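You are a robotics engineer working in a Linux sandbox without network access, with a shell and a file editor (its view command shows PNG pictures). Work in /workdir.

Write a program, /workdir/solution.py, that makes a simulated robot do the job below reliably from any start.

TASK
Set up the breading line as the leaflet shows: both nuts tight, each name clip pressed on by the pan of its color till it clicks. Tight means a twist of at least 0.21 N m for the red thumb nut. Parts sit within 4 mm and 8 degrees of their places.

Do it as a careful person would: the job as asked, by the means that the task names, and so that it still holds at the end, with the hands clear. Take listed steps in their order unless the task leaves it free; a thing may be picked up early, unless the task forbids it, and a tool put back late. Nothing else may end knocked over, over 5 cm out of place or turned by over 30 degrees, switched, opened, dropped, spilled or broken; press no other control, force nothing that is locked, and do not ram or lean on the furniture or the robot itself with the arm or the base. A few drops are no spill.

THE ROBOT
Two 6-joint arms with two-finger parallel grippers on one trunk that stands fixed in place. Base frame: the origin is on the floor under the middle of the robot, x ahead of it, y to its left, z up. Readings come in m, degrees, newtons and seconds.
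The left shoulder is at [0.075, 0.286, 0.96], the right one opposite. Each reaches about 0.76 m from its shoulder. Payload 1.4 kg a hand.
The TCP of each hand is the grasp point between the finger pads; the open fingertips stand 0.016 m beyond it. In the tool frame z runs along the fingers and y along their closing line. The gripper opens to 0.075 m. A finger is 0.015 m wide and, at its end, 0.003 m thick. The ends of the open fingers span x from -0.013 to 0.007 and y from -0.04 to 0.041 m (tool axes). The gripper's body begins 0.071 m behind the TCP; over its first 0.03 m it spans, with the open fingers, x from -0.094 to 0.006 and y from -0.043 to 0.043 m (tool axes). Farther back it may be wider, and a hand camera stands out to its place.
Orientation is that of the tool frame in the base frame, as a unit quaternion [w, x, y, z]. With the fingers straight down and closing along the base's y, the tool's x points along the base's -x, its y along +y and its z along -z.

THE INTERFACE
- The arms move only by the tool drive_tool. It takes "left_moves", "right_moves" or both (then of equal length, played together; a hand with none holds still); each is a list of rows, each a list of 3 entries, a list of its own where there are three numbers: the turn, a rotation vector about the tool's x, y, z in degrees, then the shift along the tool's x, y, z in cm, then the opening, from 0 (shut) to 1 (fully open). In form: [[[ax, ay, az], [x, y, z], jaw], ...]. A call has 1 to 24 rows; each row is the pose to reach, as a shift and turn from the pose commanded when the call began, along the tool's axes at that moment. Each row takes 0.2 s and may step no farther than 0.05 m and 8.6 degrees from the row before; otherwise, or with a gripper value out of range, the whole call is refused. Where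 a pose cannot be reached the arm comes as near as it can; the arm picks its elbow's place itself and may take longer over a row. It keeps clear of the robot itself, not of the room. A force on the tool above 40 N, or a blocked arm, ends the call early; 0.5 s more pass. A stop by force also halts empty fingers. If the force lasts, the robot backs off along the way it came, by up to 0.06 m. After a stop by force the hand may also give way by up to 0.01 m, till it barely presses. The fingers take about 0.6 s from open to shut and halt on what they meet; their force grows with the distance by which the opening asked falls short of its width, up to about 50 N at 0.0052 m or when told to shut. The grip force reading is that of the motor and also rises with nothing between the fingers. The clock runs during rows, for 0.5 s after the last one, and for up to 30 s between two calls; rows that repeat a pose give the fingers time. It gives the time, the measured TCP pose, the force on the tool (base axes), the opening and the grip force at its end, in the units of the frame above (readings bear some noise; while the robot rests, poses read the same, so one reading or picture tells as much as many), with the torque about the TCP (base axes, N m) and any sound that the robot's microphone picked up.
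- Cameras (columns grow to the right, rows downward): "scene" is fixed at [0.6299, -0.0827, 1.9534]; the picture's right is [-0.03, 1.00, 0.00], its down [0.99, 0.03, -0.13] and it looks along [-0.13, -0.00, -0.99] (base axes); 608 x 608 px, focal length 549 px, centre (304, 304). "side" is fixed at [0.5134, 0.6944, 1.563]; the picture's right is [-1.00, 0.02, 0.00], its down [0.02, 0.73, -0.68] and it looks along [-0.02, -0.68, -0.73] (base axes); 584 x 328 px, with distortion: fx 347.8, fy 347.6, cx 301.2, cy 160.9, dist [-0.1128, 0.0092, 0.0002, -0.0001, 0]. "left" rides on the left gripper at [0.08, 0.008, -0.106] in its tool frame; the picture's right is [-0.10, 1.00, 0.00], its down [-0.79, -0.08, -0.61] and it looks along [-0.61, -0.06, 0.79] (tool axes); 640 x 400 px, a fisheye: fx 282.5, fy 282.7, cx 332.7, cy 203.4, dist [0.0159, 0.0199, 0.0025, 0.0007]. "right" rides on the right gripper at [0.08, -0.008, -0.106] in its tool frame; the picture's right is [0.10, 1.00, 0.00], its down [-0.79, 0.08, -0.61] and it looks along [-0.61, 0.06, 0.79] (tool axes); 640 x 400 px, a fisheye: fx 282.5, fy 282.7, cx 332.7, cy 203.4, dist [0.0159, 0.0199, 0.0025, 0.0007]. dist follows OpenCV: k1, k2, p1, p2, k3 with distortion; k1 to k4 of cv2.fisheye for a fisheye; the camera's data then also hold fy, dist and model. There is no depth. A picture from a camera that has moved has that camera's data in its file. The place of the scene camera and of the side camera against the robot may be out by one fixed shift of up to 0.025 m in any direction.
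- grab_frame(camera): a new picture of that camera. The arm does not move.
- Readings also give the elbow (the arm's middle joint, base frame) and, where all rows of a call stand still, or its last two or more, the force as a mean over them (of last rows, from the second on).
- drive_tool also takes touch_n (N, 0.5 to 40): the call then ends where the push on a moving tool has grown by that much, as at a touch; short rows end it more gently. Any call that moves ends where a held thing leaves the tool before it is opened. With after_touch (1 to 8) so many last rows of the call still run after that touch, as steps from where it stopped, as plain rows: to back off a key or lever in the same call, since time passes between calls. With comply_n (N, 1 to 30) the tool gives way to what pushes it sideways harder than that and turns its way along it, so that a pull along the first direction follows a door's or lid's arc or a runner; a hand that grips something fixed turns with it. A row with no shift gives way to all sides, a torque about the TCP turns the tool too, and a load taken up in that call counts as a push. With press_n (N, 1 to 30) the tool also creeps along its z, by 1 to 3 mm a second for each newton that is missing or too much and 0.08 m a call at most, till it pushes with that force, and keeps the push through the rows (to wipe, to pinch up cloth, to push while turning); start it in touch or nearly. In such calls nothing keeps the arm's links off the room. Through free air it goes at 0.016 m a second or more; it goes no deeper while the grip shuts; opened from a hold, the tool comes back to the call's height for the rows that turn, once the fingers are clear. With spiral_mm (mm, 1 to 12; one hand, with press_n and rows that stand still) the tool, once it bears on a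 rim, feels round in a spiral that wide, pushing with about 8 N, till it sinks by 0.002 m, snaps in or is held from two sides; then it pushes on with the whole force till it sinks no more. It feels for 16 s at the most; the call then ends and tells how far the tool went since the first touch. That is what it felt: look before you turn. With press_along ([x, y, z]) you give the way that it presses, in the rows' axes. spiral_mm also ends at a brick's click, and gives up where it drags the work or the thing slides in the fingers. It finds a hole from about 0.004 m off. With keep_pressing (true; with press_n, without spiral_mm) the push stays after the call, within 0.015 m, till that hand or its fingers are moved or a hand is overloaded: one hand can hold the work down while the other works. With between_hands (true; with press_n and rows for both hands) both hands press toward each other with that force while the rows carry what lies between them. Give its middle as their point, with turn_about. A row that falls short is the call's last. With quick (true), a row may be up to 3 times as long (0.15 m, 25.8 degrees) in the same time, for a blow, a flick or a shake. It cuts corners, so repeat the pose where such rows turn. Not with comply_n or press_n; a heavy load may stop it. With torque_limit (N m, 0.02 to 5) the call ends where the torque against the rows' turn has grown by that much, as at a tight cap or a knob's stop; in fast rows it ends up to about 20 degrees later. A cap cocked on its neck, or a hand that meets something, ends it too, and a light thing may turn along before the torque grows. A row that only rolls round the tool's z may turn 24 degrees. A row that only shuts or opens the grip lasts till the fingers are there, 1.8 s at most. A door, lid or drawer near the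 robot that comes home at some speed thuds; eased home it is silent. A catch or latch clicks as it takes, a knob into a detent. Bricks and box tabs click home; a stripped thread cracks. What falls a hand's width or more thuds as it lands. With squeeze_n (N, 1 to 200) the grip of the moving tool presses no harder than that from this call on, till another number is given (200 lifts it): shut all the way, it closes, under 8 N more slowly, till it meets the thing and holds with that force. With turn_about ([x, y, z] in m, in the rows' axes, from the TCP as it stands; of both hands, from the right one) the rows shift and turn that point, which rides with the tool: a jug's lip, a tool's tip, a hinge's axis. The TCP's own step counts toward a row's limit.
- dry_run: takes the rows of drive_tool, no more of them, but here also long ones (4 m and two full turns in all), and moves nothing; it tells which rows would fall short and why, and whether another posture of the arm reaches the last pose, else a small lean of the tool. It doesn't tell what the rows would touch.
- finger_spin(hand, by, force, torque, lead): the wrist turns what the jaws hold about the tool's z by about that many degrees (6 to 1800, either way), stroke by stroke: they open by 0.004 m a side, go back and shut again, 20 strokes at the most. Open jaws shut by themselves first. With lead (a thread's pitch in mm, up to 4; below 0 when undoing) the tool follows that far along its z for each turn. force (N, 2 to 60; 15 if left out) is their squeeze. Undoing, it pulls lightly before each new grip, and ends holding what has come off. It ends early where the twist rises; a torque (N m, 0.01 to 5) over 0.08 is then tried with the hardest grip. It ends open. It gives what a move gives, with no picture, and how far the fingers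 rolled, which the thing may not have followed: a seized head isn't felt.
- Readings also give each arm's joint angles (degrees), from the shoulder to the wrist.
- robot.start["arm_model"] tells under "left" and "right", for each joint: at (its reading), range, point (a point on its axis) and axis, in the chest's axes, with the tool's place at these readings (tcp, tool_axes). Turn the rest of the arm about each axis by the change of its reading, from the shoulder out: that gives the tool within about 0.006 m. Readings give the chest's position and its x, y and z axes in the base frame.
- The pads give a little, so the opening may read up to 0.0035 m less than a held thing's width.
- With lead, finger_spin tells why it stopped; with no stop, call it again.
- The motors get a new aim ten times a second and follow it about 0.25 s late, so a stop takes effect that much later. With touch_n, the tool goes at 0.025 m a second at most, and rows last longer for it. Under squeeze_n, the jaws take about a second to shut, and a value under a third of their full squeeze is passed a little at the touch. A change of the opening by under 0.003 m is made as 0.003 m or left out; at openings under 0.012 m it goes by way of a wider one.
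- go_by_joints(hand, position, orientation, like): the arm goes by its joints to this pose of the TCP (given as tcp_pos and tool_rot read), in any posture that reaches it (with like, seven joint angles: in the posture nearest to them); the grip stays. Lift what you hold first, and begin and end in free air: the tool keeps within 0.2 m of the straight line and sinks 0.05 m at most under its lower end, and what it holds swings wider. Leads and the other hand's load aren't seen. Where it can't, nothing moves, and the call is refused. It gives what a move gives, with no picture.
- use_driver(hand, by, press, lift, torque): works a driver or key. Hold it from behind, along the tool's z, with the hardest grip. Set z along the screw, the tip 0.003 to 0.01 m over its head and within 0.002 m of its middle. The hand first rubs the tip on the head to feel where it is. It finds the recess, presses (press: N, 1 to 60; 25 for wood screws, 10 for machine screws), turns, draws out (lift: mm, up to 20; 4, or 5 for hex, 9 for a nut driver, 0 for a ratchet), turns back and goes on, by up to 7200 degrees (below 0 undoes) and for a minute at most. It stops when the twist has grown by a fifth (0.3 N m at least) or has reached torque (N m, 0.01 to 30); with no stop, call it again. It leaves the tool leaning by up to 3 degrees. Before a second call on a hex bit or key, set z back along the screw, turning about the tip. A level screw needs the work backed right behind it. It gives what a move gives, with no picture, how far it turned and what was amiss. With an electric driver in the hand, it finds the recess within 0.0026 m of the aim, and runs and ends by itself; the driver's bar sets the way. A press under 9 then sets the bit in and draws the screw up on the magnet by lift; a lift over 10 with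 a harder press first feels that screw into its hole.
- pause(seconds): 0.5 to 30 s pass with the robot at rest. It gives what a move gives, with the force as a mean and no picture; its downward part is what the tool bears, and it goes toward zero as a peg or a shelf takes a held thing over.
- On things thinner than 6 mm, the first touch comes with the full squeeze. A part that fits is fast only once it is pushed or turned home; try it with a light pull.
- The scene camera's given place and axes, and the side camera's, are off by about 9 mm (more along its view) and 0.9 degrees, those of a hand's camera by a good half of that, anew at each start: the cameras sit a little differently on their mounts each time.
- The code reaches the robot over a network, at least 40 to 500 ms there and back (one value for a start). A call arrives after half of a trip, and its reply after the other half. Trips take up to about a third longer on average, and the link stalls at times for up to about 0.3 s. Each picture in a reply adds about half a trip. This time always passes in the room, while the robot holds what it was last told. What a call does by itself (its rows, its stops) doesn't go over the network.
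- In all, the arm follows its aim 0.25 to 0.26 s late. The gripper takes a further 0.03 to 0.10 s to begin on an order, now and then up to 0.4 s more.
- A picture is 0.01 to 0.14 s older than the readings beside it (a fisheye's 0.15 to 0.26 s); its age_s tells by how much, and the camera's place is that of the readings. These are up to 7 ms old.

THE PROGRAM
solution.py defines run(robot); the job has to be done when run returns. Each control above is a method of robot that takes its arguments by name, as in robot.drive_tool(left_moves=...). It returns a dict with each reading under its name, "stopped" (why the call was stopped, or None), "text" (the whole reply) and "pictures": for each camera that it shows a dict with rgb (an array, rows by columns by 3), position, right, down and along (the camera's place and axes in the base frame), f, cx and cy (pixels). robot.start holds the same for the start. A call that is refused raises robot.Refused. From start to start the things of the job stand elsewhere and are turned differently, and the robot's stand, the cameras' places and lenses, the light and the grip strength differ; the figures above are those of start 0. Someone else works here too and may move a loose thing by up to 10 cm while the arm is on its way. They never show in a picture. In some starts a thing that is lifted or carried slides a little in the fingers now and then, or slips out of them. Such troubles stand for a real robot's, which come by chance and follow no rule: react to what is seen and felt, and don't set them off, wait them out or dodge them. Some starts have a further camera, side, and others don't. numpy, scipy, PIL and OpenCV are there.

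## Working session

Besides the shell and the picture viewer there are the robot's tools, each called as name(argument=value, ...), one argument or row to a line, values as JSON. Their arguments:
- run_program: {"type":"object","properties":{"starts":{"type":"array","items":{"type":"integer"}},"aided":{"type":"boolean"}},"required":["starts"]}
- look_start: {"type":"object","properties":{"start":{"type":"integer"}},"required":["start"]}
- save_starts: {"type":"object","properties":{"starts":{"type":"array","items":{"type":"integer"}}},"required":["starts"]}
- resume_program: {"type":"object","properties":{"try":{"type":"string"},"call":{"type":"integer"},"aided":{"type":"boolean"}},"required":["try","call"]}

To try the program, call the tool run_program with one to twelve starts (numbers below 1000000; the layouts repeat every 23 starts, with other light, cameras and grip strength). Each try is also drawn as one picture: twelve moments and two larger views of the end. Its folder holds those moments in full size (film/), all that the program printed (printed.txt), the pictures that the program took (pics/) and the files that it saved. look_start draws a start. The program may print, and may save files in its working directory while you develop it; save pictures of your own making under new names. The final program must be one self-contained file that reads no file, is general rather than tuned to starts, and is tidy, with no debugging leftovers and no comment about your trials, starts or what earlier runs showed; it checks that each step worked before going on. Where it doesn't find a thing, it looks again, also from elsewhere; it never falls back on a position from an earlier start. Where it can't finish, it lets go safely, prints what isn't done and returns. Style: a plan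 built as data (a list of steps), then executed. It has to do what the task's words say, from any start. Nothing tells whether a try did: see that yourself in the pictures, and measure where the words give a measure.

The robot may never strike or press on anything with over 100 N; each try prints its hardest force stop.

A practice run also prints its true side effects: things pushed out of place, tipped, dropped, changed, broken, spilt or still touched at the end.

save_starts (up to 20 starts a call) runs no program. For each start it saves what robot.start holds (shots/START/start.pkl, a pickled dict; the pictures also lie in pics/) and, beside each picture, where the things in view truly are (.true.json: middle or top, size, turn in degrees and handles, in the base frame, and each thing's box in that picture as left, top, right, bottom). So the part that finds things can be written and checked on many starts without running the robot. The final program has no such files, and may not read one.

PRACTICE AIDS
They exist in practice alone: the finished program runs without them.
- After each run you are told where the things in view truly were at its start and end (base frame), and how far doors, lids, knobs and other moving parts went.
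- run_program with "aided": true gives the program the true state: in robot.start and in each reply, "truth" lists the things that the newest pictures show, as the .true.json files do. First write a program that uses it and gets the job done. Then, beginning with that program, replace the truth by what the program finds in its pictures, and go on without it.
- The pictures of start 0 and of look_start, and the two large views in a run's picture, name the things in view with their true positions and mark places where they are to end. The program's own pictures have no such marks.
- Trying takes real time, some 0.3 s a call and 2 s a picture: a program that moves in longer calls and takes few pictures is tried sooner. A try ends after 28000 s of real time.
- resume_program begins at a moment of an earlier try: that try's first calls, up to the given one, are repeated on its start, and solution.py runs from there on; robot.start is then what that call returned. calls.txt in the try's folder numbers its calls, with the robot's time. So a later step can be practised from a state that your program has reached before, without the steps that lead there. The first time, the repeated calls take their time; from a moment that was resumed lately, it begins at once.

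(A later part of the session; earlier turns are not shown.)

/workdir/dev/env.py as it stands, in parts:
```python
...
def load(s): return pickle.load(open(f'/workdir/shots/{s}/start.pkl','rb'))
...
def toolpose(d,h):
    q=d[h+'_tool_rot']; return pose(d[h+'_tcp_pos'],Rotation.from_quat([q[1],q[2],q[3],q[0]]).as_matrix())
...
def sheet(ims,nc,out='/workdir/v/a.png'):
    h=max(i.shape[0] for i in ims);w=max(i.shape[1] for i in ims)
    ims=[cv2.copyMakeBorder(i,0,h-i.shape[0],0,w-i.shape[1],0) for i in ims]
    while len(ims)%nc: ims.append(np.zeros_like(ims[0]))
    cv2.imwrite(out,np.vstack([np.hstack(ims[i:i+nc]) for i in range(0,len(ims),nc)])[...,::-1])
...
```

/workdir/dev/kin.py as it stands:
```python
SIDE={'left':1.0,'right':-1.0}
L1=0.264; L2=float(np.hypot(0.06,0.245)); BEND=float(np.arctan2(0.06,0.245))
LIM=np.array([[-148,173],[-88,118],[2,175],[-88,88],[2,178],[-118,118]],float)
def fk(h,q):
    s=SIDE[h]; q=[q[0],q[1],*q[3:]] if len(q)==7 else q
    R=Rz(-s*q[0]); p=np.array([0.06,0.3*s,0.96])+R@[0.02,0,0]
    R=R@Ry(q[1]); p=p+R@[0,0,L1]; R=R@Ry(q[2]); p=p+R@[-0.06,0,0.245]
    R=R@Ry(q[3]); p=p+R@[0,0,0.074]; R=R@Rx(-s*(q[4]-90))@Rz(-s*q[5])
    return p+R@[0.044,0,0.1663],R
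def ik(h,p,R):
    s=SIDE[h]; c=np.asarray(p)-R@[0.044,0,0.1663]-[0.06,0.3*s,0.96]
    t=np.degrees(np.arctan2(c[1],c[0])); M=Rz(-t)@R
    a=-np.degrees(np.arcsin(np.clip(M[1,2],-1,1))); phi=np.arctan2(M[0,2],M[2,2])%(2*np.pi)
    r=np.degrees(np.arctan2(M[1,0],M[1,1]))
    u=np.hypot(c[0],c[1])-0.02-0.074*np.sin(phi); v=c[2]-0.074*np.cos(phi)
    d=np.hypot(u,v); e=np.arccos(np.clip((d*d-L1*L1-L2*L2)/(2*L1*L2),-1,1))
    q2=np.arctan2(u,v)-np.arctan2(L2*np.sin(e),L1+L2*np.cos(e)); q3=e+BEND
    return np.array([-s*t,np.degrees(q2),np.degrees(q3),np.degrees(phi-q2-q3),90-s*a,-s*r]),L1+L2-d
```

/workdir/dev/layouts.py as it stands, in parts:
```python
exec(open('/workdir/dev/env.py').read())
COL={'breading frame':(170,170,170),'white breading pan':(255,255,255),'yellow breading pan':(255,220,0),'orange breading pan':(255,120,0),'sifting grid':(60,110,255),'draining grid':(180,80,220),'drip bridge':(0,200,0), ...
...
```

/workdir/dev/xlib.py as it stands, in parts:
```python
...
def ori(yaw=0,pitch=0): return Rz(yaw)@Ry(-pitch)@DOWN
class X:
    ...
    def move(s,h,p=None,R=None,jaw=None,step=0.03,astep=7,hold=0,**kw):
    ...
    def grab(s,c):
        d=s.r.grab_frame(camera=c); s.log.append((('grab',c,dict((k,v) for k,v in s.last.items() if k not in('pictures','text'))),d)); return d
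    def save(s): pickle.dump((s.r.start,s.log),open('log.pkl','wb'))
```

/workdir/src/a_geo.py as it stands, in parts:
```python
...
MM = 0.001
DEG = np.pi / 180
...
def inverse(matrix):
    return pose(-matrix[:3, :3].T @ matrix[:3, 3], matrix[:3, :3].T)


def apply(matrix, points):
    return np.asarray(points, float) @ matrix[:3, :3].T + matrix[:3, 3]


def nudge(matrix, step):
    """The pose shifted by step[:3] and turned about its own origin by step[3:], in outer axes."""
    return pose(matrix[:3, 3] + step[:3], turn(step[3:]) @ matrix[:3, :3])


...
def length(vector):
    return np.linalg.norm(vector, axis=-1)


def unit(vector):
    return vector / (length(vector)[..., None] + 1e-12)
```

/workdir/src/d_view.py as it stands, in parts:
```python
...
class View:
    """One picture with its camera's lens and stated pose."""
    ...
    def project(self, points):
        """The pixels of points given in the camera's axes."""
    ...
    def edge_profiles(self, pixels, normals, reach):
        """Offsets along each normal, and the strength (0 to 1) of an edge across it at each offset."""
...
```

View /workdir/v/a.png

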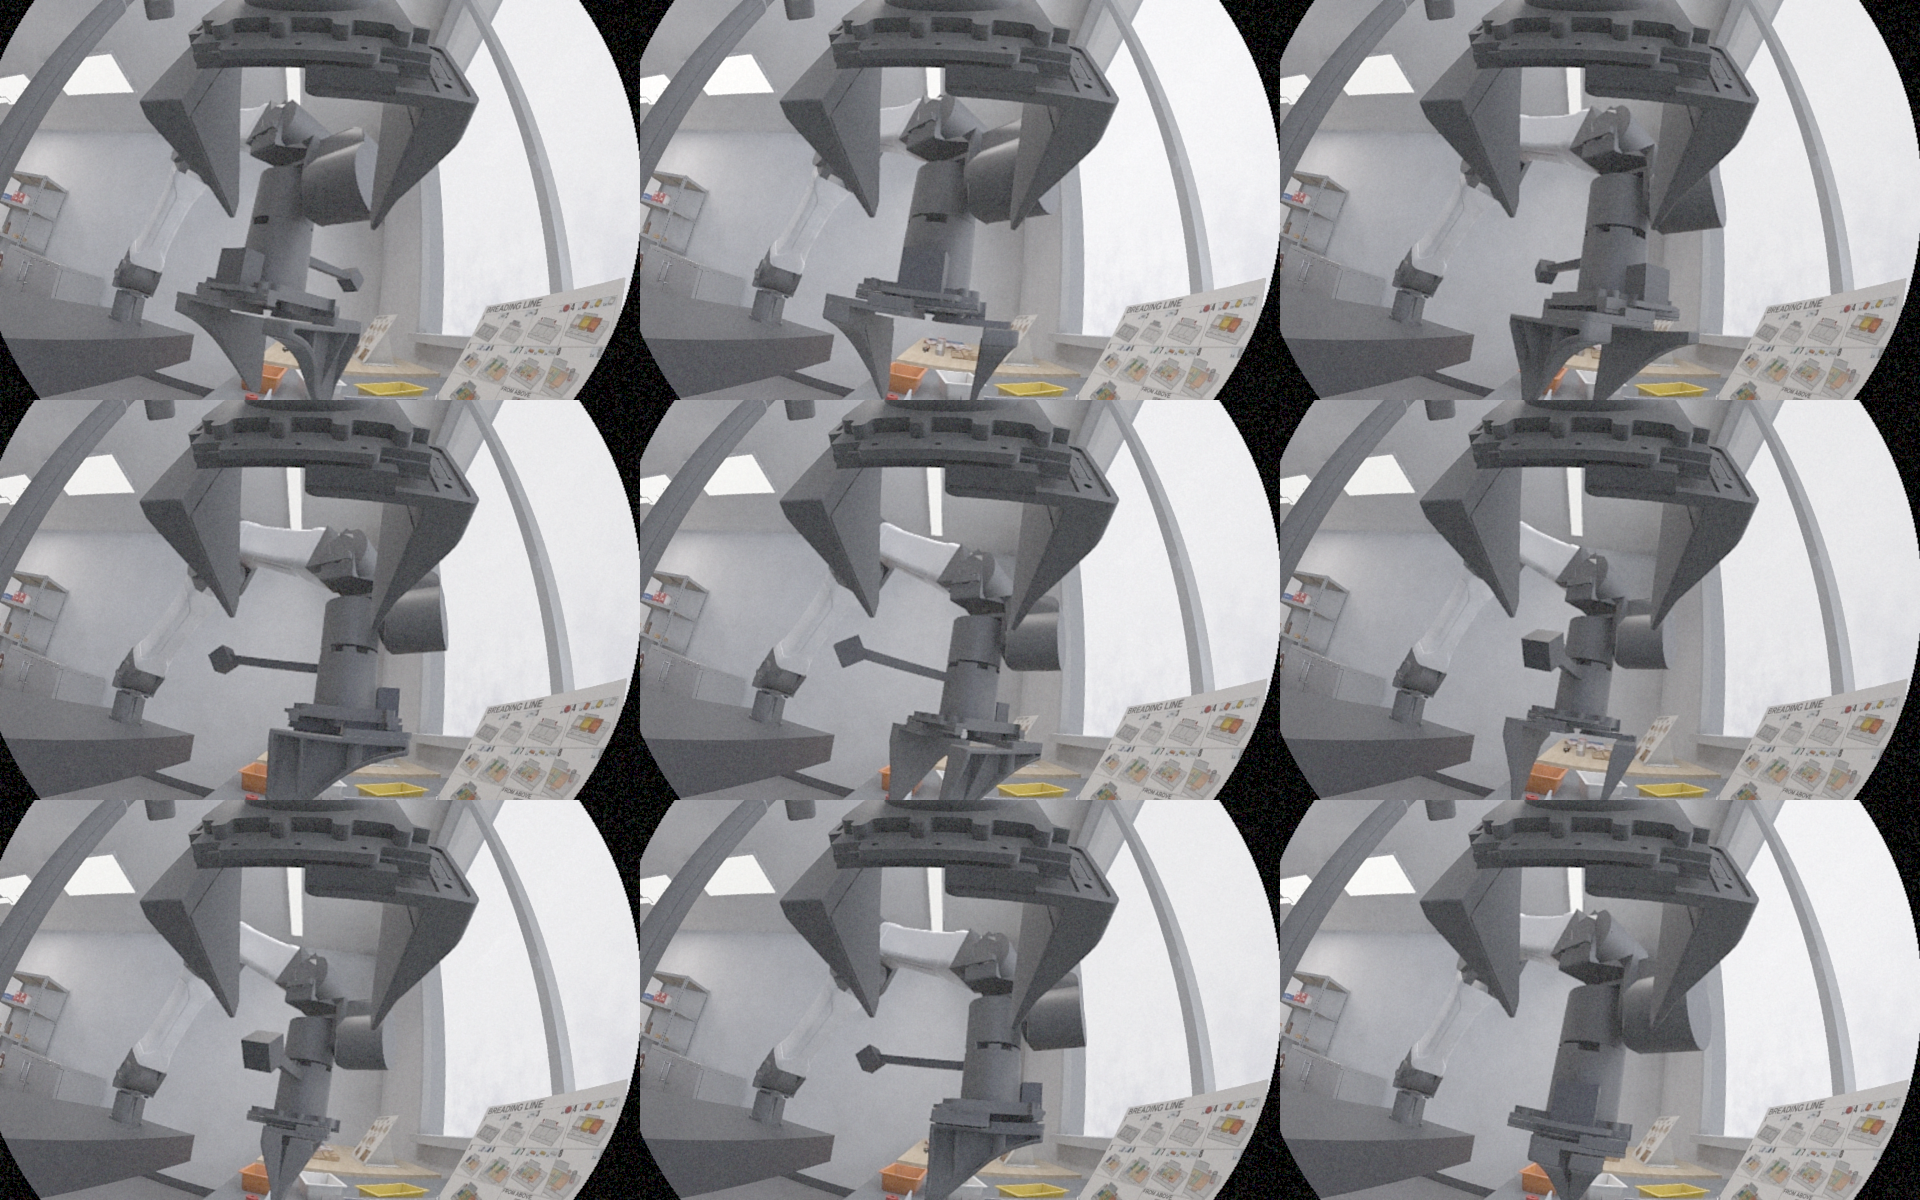

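```bash
cd /workdir; cat > dev/e2.py <<'E'
def run(robot):
    x=X(robot)
    x.move('right',[0.35,-0.3,1.0],ori(0,0))
    x.move('left',[0.40,0.25,0.95],ori(0,0))
    x.move('right',[0.40,-0.2,1.0],ori(45,60))
    x.move('right',[0.40,-0.08,1.04],ori(90,72),hold=4)
    for yaw in(-90,-45,0,45,90):
        x.move('left',[0.40,0.01,0.94],ori(yaw,0),jaw=1.,hold=4); x.grab('right')
    x.move('left',[0.40,0.01,0.94],ori(90,0),jaw=0.,hold=6); x.grab('right')
    x.save()
E
cat dev/xlib.py dev/kin.py dev/e2.py > solution.py
```

```text
(no output)
```

run_program(
  starts=[21],
)

```text
start 21: the program ran to its end; ended at 28 s after 16 calls; force stops 0; side effects: none; picture: runs/011_start21/film.png
truly, at the start (base frame, m): breading frame middle [0.571, 0.168, 0.778], turned -91.0 degrees; white breading pan middle [0.464, 0.555, 0.765], turned 10.0 degrees; yellow breading pan middle [0.638, 0.485, 0.765], turned -68.0 degrees; orange breading pan middle [0.324, 0.551, 0.765], turned -4.0 degrees; sifting grid middle [0.664, -0.127, 0.761], turned 148.0 degrees; draining grid middle [0.463, -0.118, 0.761], turned 158.0 degrees; drip bridge middle [0.536, -0.301, 0.755], turned -83.0 degrees; drip bridge middle [0.294, -0.069, 0.755], turned -172.0 degrees; fork cup middle [0.453, -0.235, 0.782], turned 120.0 degrees; splash guard middle [0.363, 0.183, 0.777], turned -91.0 degrees; starch name clip middle [0.271, 0.207, 0.747], turned 174.0 degrees; egg name clip middle [0.27, 0.286, 0.747], turned 91.0 degrees; crumbs name clip middle [0.275, 0.147, 0.747], turned 106.0 degrees; red thumb nut middle [0.321, 0.404, 0.748], turned -36.0 degrees; red thumb nut middle [0.302, 0.074, 0.748], turned 37.0 degrees
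truly, at the end (base frame, m): breading frame middle [0.571, 0.168, 0.778], turned -91.0 degrees; white breading pan middle [0.464, 0.555, 0.765], turned 10.0 degrees; yellow breading pan middle [0.638, 0.485, 0.765], turned -68.0 degrees; orange breading pan middle [0.324, 0.551, 0.765], turned -4.0 degrees; sifting grid middle [0.664, -0.127, 0.761], turned 148.0 degrees; draining grid middle [0.463, -0.118, 0.761], turned 158.0 degrees; drip bridge middle [0.536, -0.301, 0.755], turned -83.0 degrees; drip bridge middle [0.294, -0.069, 0.755], turned -172.0 degrees; fork cup middle [0.453, -0.235, 0.782], turned 120.0 degrees; splash guard middle [0.363, 0.183, 0.777], turned -91.0 degrees; starch name clip middle [0.271, 0.207, 0.747], turned 174.0 degrees; egg name clip middle [0.27, 0.286, 0.747], turned 91.0 degrees; crumbs name clip middle [0.275, 0.147, 0.747], turned 106.0 degrees; red thumb nut middle [0.321, 0.404, 0.748], turned -36.0 degrees; red thumb nut middle [0.302, 0.074, 0.748], turned 37.0 degrees
```

```bash
cd /workdir; python - <<'E'
exec(open('dev/env.py').read())
ims=[]
for f in sorted(glob.glob('runs/011_start21/pics/*right.png'))[1:]:
    im=cv2.imread(f)[...,::-1]
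    ims.append(cv2.resize((255*(im/255.)**0.5).astype('u1')[::-1,::-1][130:400,170:470],None,fx=2,fy=2,interpolation=cv2.INTER_CUBIC))
sheet(ims,3)
E
```

```text
(no output)
```

View /workdir/v/a.png

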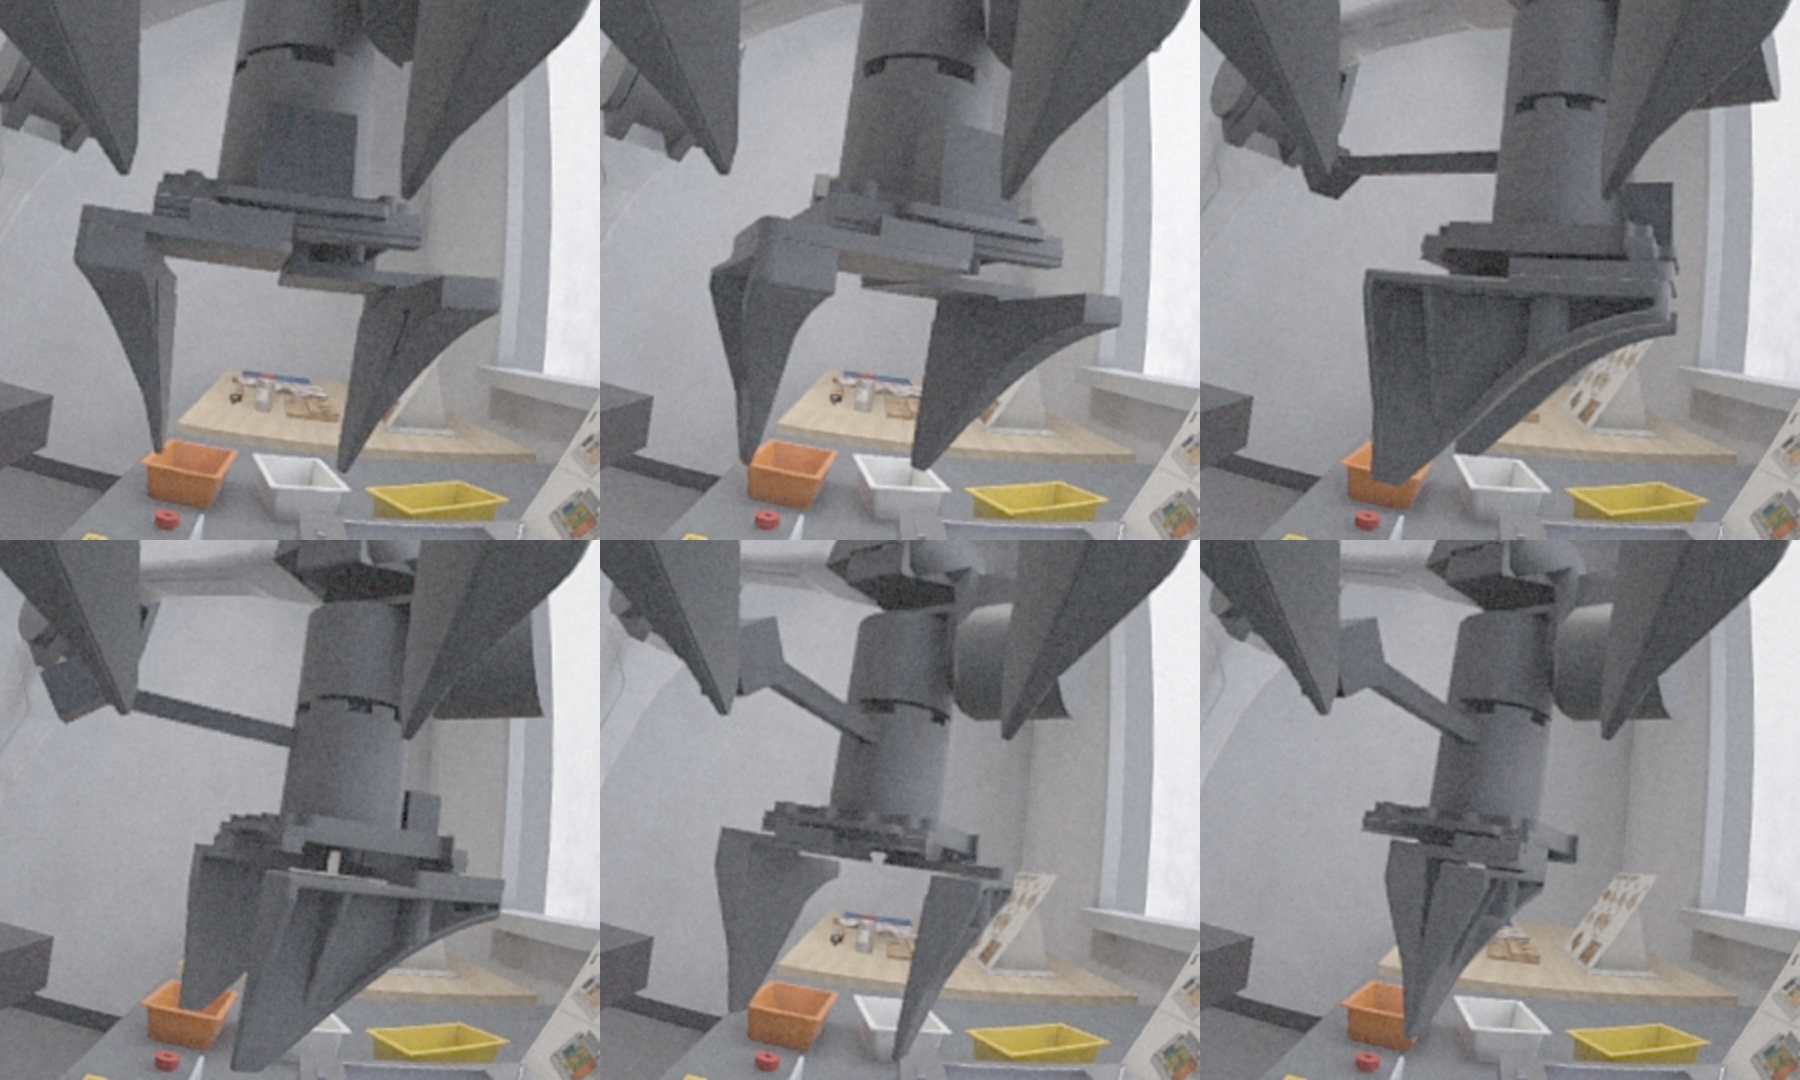

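```bash
cd /workdir; python - <<'E'
exec(open('dev/env.py').read())
ims=[]
for f in('229_right','231_right'):
    im=cv2.imread(f'runs/007_start21/pics/{f}.png')[...,::-1]
    im=cv2.resize((255*(im/255.)**0.45).astype('u1')[::-1,::-1][0:250,120:500],None,fx=4,fy=4,interpolation=cv2.INTER_CUBIC)
    ims.append(im)
sheet(ims,1)
E
```

```text
(no output)
```

View /workdir/v/a.png

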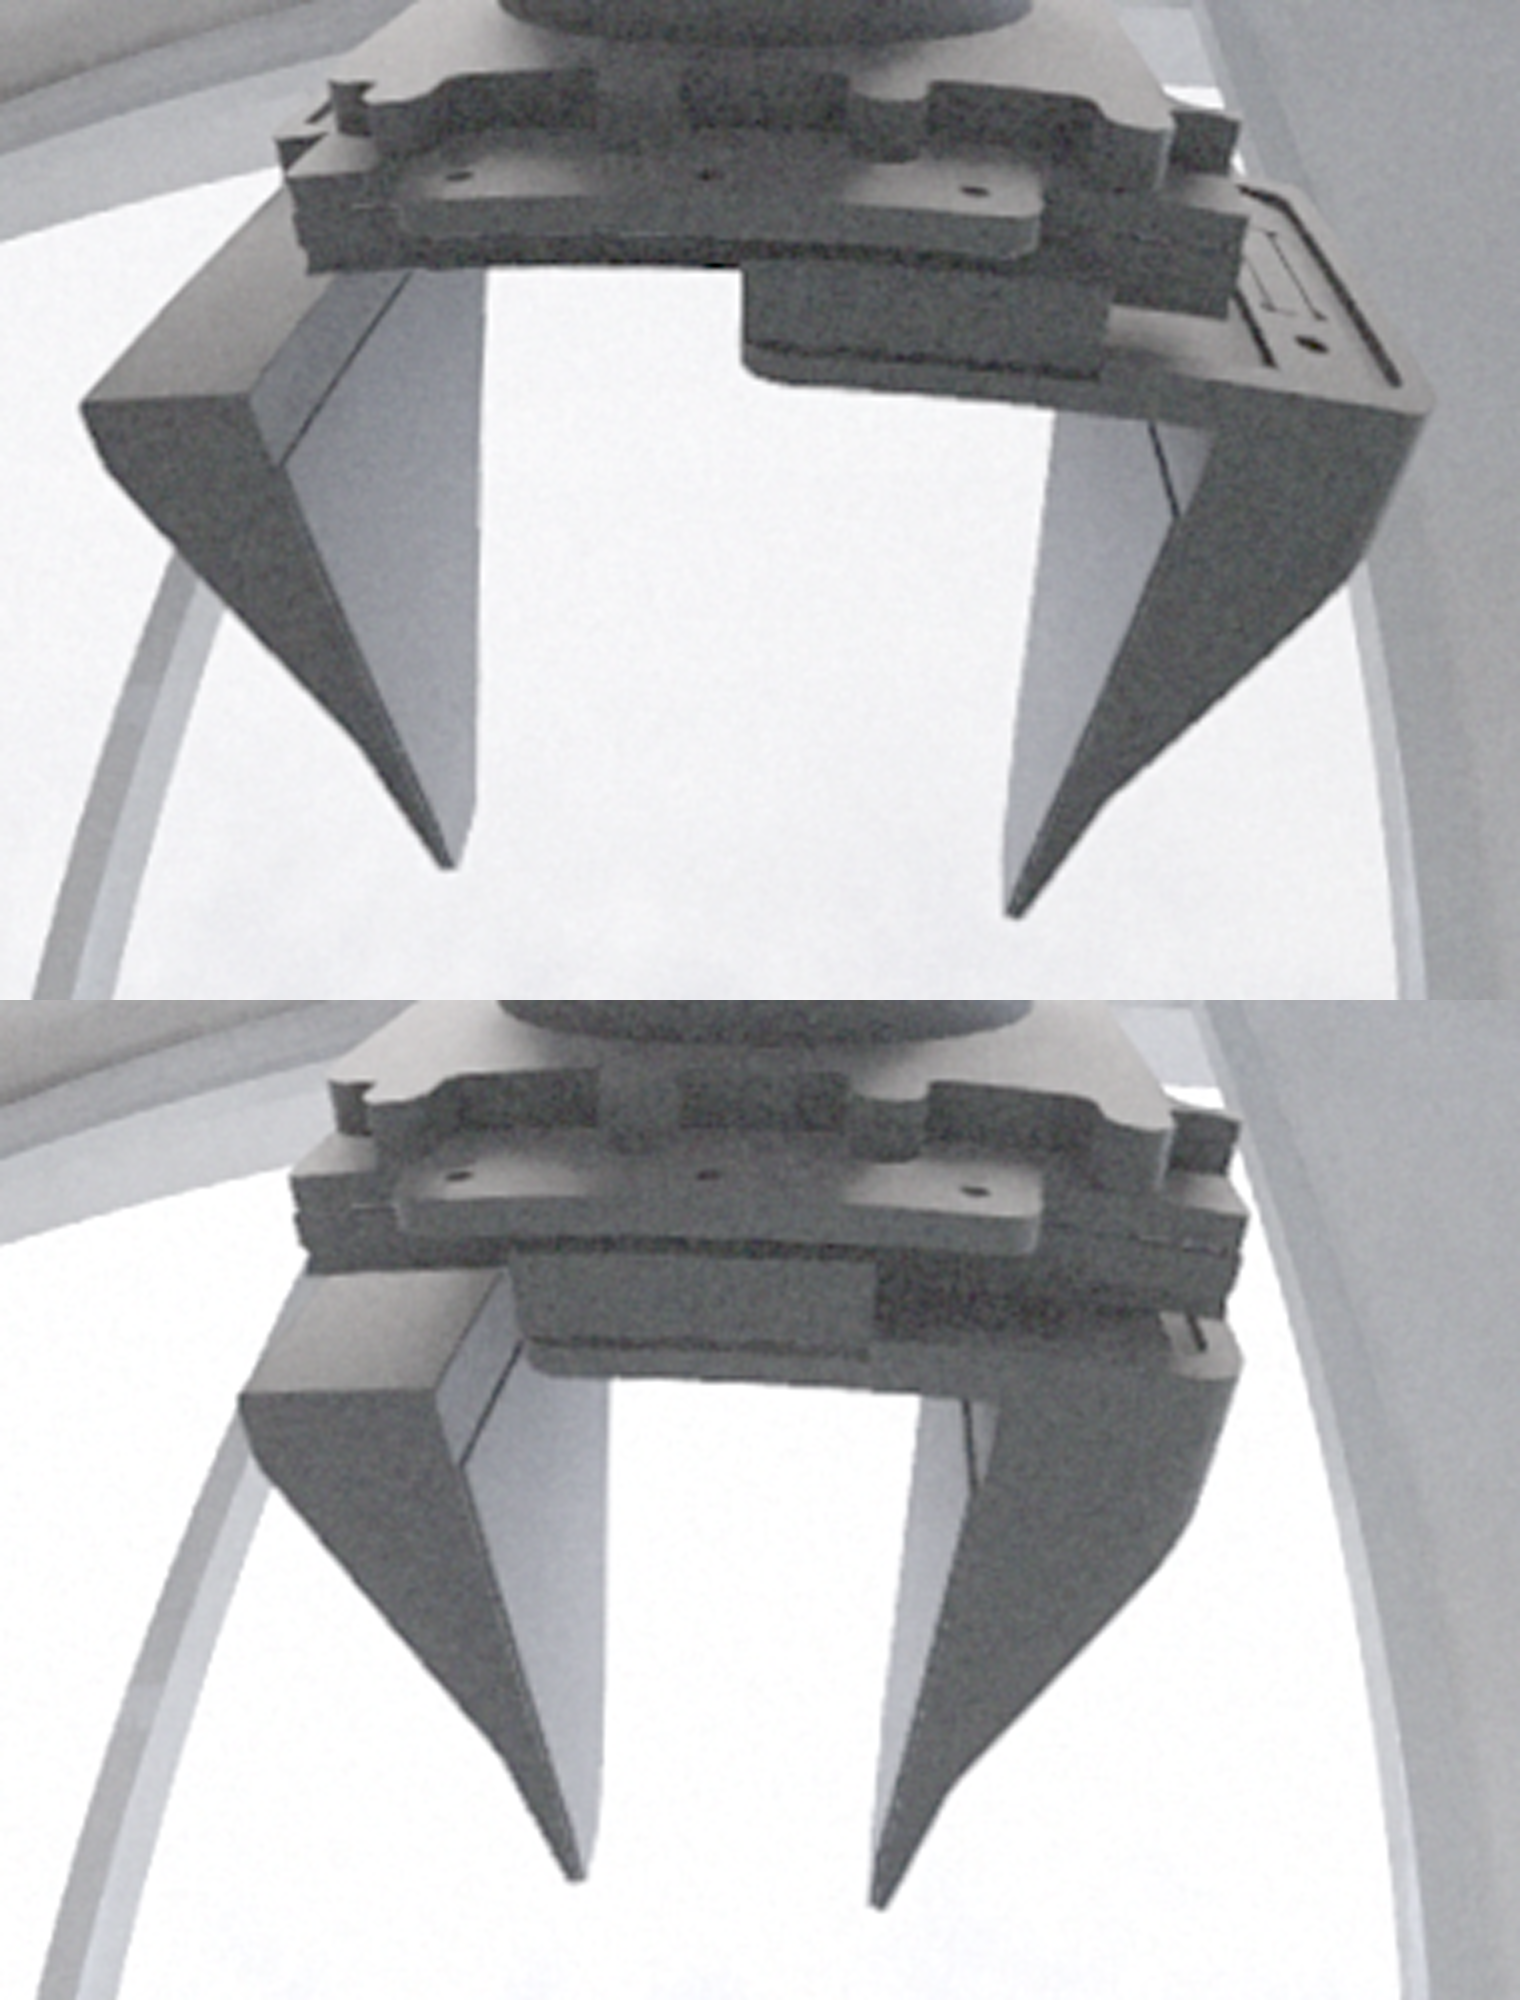

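```bash
cd /workdir; cat >> dev/env.py <<'E'
def ray(view,px):
    p=(np.asarray(px,float)-view.centre)/view.focal; r=length(p); a=r.copy() if np.ndim(r) else r
    if view.fisheye:
        for _ in range(20): a=r/np.polyval([*view.dist[3::-1],1],a**2)
        return np.r_[p/r*np.sin(a),np.cos(a)]
    return unit(np.r_[p,1])
def runlog(name): return pickle.load(open(f'/workdir/runs/{name}/log.pkl','rb'))
E
cat > t.py <<'E'
exec(open('dev/env.py').read())
st,log=runlog('007_start21')
G=[(t,d) for t,d in log if t[0]=='grab' and t[1]=='right'][:3]
V=[View(d['pictures']['right']) for t,d in G]; op=[t[2]['right_opening'] for t,d in G]; print(op)
M=inverse(toolpose(st,'right'))@View(st['pictures']['right']).stated; print(M*1000)
def tri(a,b,s):
    A=[];B=[]
    for v,o,p in zip(V,op,(a,b)):
        px=(639-((p[0]+.5)/4-.5+120),399-((p[1]+.5)/4-.5)); d=M[:3,:3]@ray(v,px); e=M[:3,3]-[0,s*o/2,0]
        P=np.eye(3)-np.outer(d,d); A.append(P);B.append(P@e)
    x,res=np.linalg.lstsq(np.vstack(A),np.hstack(B),rcond=None)[:2]; return x*1000,np.sqrt(res)*1000
for n,a,b in[('obase',(82,403),(240,395)),('ok1',(110,470),(268,470)),('ok2',(362,748),(502,757)),('tipo',(440,868),(570,882)),('tipi',(455,868),(585,880)),('ib',(476,805),(601,805)),('ibase',(248,395),(434,393)),('ik',(285,465),(465,467))]: print(n,*tri(a,b,1))
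for n,a,b in[('obase',(1435,400),(1243,362)),('ok1',(1355,575),(1175,545)),('ok2',(1105,802),(950,790)),('tipo',(1020,918),(884,908)),('tipi',(1006,915),(871,904)),('ib',(1003,850),(873,845)),('ik',(1176,520),(972,497)),('br',(743,365),(522,350)),('br2',(1108,305),(877,270))]: print(n,*tri(a,b,-1))
E
python t.py
```

```text
[0.0749, 0.0382, 0.0]
[[  98.3  -787.43 -608.51   79.66]
 [ 995.16   77.98   59.85   -8.06]
 [   0.33 -611.45  791.28 -106.22]
 [   0.      0.      0.   1000.  ]]
obase [ -0.09  27.13 -54.58] [0.03]
ok1 [  2.38  25.08 -47.9 ] [0.24]
ok2 [-1.32 10.37 -2.25] [0.15]
tipo [ 1.56  4.15 19.56] [0.12]
tipi [ 0.64  2.38 20.4 ] [0.05]
ib [-11.15   2.27  20.53] [1.05]
ibase [  0.38   7.66 -54.73] [0.12]
ik [  0.21   6.25 -46.55] [0.09]
obase [ -1.9  -21.77 -61.64] [0.22]
ok1 [  1.06 -19.86 -43.56] [0.42]
ok2 [ 0.17 -4.48 -4.71] [0.02]
tipo [ 0.59  0.56 21.12] [0.01]
tipi [-0.44  2.24 22.14] [0.11]
ib [-10.84   2.27  22.54] [0.48]
ik [  1.32  -0.67 -47.01] [0.06]
br [  0.34  37.48 -58.49] [0.52]
br2 [ -1.71   9.01 -65.85] [0.64]
```

```bash
cd /workdir; cat > dev/fingerfit.py <<'E'
exec(open('/workdir/dev/env.py').read())
from scipy.optimize import least_squares
cams=[]
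for s in(21,0,13,19,2,5):
    st,log=runlog(f'007_start{s}')
    for h in('left','right'):
        G=[(t,d) for t,d in log if t[0]=='grab' and t[1]==h][:2]
        M=inverse(toolpose(st,h))@View(st['pictures'][h]).stated
        cams.append((s,h,M,[(View(d['pictures'][h]),t[2][h+'_opening']) for t,d in G]))
names='xf1 xf2 t0 t1 z1 t2 i2 xb0 xb1 xb2 y0'.split()
p0=np.array([6,6,1.8,7.3,-9,22,3.3,-5,-24,-48,0.])
def curves(p,o):
    xf1,xf2,t0,t1,z1,t2,i2,xb0,xb1,xb2,y0=p; out=[]
    inner=lambda z: y0+i2*(16-z)/66
    for s in(1,-1):
        L=[[(6,y0+t0,16),(xf1,t1,z1),(xf2,t2,-50)],[(6,inner(-50),-50),(6,y0,16),(xb0,y0,16),(xb1,inner(-7),-7),(xb2,inner(-30),-30)]]
        for l in L:
            l=np.array(l,float); l[:,1]=s*(l[:,1]+o*500)
            for k,(a,b) in enumerate(zip(l,l[1:])):
                n=4 if abs(a[2]-b[2])<1 else 12
                t=np.linspace(.15,.85,n)[:,None]; out.append(np.c_[a+t*(b-a),a+(t+.01)*(b-a)]*MM)
    return np.vstack(out)
def proj(p,m,M,v,o):
    C=inverse(nudge(M,m*[MM,MM,MM,DEG,DEG,DEG])); c=curves(p,o)
    a,b=v.project(apply(C,c[:,:3])),v.project(apply(C,c[:,3:])); return a,unit((b-a)[:,::-1]*(1,-1))
# first guess of the mounts
ms=[]
for s,h,M,pics in cams:
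    best=None
    al=M[:3,2]
    for d in np.arange(-16,17,2.):
        for u in np.arange(-8,8.1,1):
            for w in np.arange(-8,8.1,1):
                m=np.r_[al*d+M[:3,0]*u+M[:3,1]*w,0,0,0]; sc=0
                v,o=pics[0]
                if not hasattr(v,'g'):
                    g=cv2.GaussianBlur(v.smooth.mean(-1),(0,0),1.2); v.g=np.hypot(cv2.Sobel(g,5,1,0),cv2.Sobel(g,5,0,1)); v.c=curves(p0,o)[:,:3]
                a=v.project(apply(inverse(nudge(M,m*MM)),v.c)).round().astype(int); sc=np.minimum(v.g[a[:,1].clip(0,399),a[:,0]],150).sum()
                if best is None or sc>best[0]: best=(sc,m)
    ms.append(best[1])
x=np.r_[p0,np.ravel(ms)]
for reach in(3,2,2,1):
    T=[]
    for k,(s,h,M,pics) in enumerate(cams):
        for v,o in pics:
            a,n=proj(x[:len(p0)],x[len(p0)+6*k:][:6],M,v,o)
            off,stg=v.edge_profiles(a,n,reach+1); stg=stg/(1.0001-stg); i=stg[:,1:-1].argmax(1)+1; r=np.arange(len(i))
            b,m,c=np.sqrt([stg[r,i-1],stg[r,i],stg[r,i+1]]); d=off[i]+0.25*((c-b)/(2*m-b-c+1e-9)).clip(-1,1)
            T.append((a+n*d[:,None],n,(m>1.2)*1.))
    def res(x):
        out=[];j=0
        for k,(s,h,M,pics) in enumerate(cams):
            m=x[len(p0)+6*k:][:6]
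            for v,o in pics:
                a,_=proj(x[:len(p0)],m,M,v,o); t,n,w=T[j]; j+=1; out.append(((a-t)*n).sum(1)*w/0.3)
            out.append(m/[5,5,5,.4,.4,.4])
        return np.hstack(out)
    r=least_squares(res,x,loss='soft_l1',max_nfev=8); x=r.x; print(r.cost,np.median(np.abs(r.fun))*.3,dict(zip(names,x.round(2).tolist())))
m=x[len(p0):].reshape(-1,6)
for c,mm in zip(cams,m): print(c[:2],mm,mm[:3]@c[2][:3,:3])
print(m.mean(0),m.std(0))
ims=[]
for k in(0,3):
  for v,o in cams[k][3]:
    im=cv2.resize((255*(v.rgb/255.)**.5).astype('u1'),None,fx=3,fy=3,interpolation=cv2.INTER_CUBIC)
    for p in proj(x[:len(p0)],m[k],cams[k][2],v,o)[0]: cv2.circle(im,tuple(int(u) for u in((p+.5)*3-.5)*8),10,(255,0,0),-1,cv2.LINE_AA,3)
    ims.append(im[::-1,::-1][100:800,400:1400].copy())
sheet(ims,2)
E
time python dev/fingerfit.py
```

```text
1588.3093631797392 0.17784319518888606 {'xf1': 6.02, 'xf2': 6.55, 't0': 2.84, 't1': 7.33, 'z1': -10.82, 't2': 22.87, 'i2': 3.15, 'xb0': -4.87, 'xb1': -27.62, 'xb2': -46.63, 'y0': 0.04}
871.3106758046074 0.10752300703048026 {'xf1': 5.99, 'xf2': 5.64, 't0': 2.99, 't1': 7.18, 'z1': -9.83, 't2': 24.11, 'i2': 3.48, 'xb0': -5.5, 'xb1': -28.41, 'xb2': -47.35, 'y0': -0.31}
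833.5272643511112 0.10256839957104491 {'xf1': 5.97, 'xf2': 5.64, 't0': 3.02, 't1': 7.2, 'z1': -9.69, 't2': 24.17, 'i2': 3.54, 'xb0': -5.67, 'xb1': -28.36, 'xb2': -47.61, 'y0': -0.32}
719.5155558856557 0.10230993723915136 {'xf1': 5.97, 'xf2': 5.67, 't0': 3.03, 't1': 7.2, 'z1': -9.64, 't2': 24.18, 'i2': 3.56, 'xb0': -5.69, 'xb1': -28.36, 'xb2': -47.66, 'y0': -0.33}
(21, 'left') [-5.2  -2.87  5.32  0.05  0.68  0.25] [-2.35  1.07  7.54]
(21, 'right') [ 4.85 -3.26 -5.54 -0.16  0.56 -0.15] [-2.77 -0.69 -7.53]
(0, 'left') [-1.61  2.47 -1.13  0.24  0.44  0.42] [ 2.61  1.77 -0.06]
(0, 'right') [-12.33  -0.71  14.97  -0.46   0.29   0.46] [-1.95  0.47 19.31]
(13, 'left') [-4.56  3.57  7.74 -0.36  0.67 -0.58] [ 3.99 -1.43  8.68]
(13, 'right') [-5.4  -1.73  4.78  0.06  0.14 -0.03] [-2.25  1.18  6.97]
(19, 'left') [ 0.63 -0.4  -3.85  0.31 -0.13  0.09] [-0.45  1.9  -3.4 ]
(19, 'right') [ 1.09  2.86  1.96 -0.06  0.87 -0.4 ] [ 2.96 -1.84  1.05]
(2, 'left') [ 2.93 -1.35  5.54 -0.54  1.    0.01] [-1.62 -5.6   2.68]
(2, 'right') [3.73 1.15 0.96 0.3  1.07 0.01] [ 1.51 -3.43 -1.46]
(5, 'left') [-1.57  1.22  5.57  0.06  0.58  0.12] [ 1.36 -2.27  5.29]
(5, 'right') [ 0.14 -0.89  5.64 -0.74  0.25 -0.26] [-0.88 -3.63  4.32]
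[-1.44  0.01  3.5  -0.11  0.53 -0.  ] [4.63 2.14 5.27 0.33 0.34 0.3 ]
real	0m16.738s
user	0m18.694s
sys	0m0.160s
```

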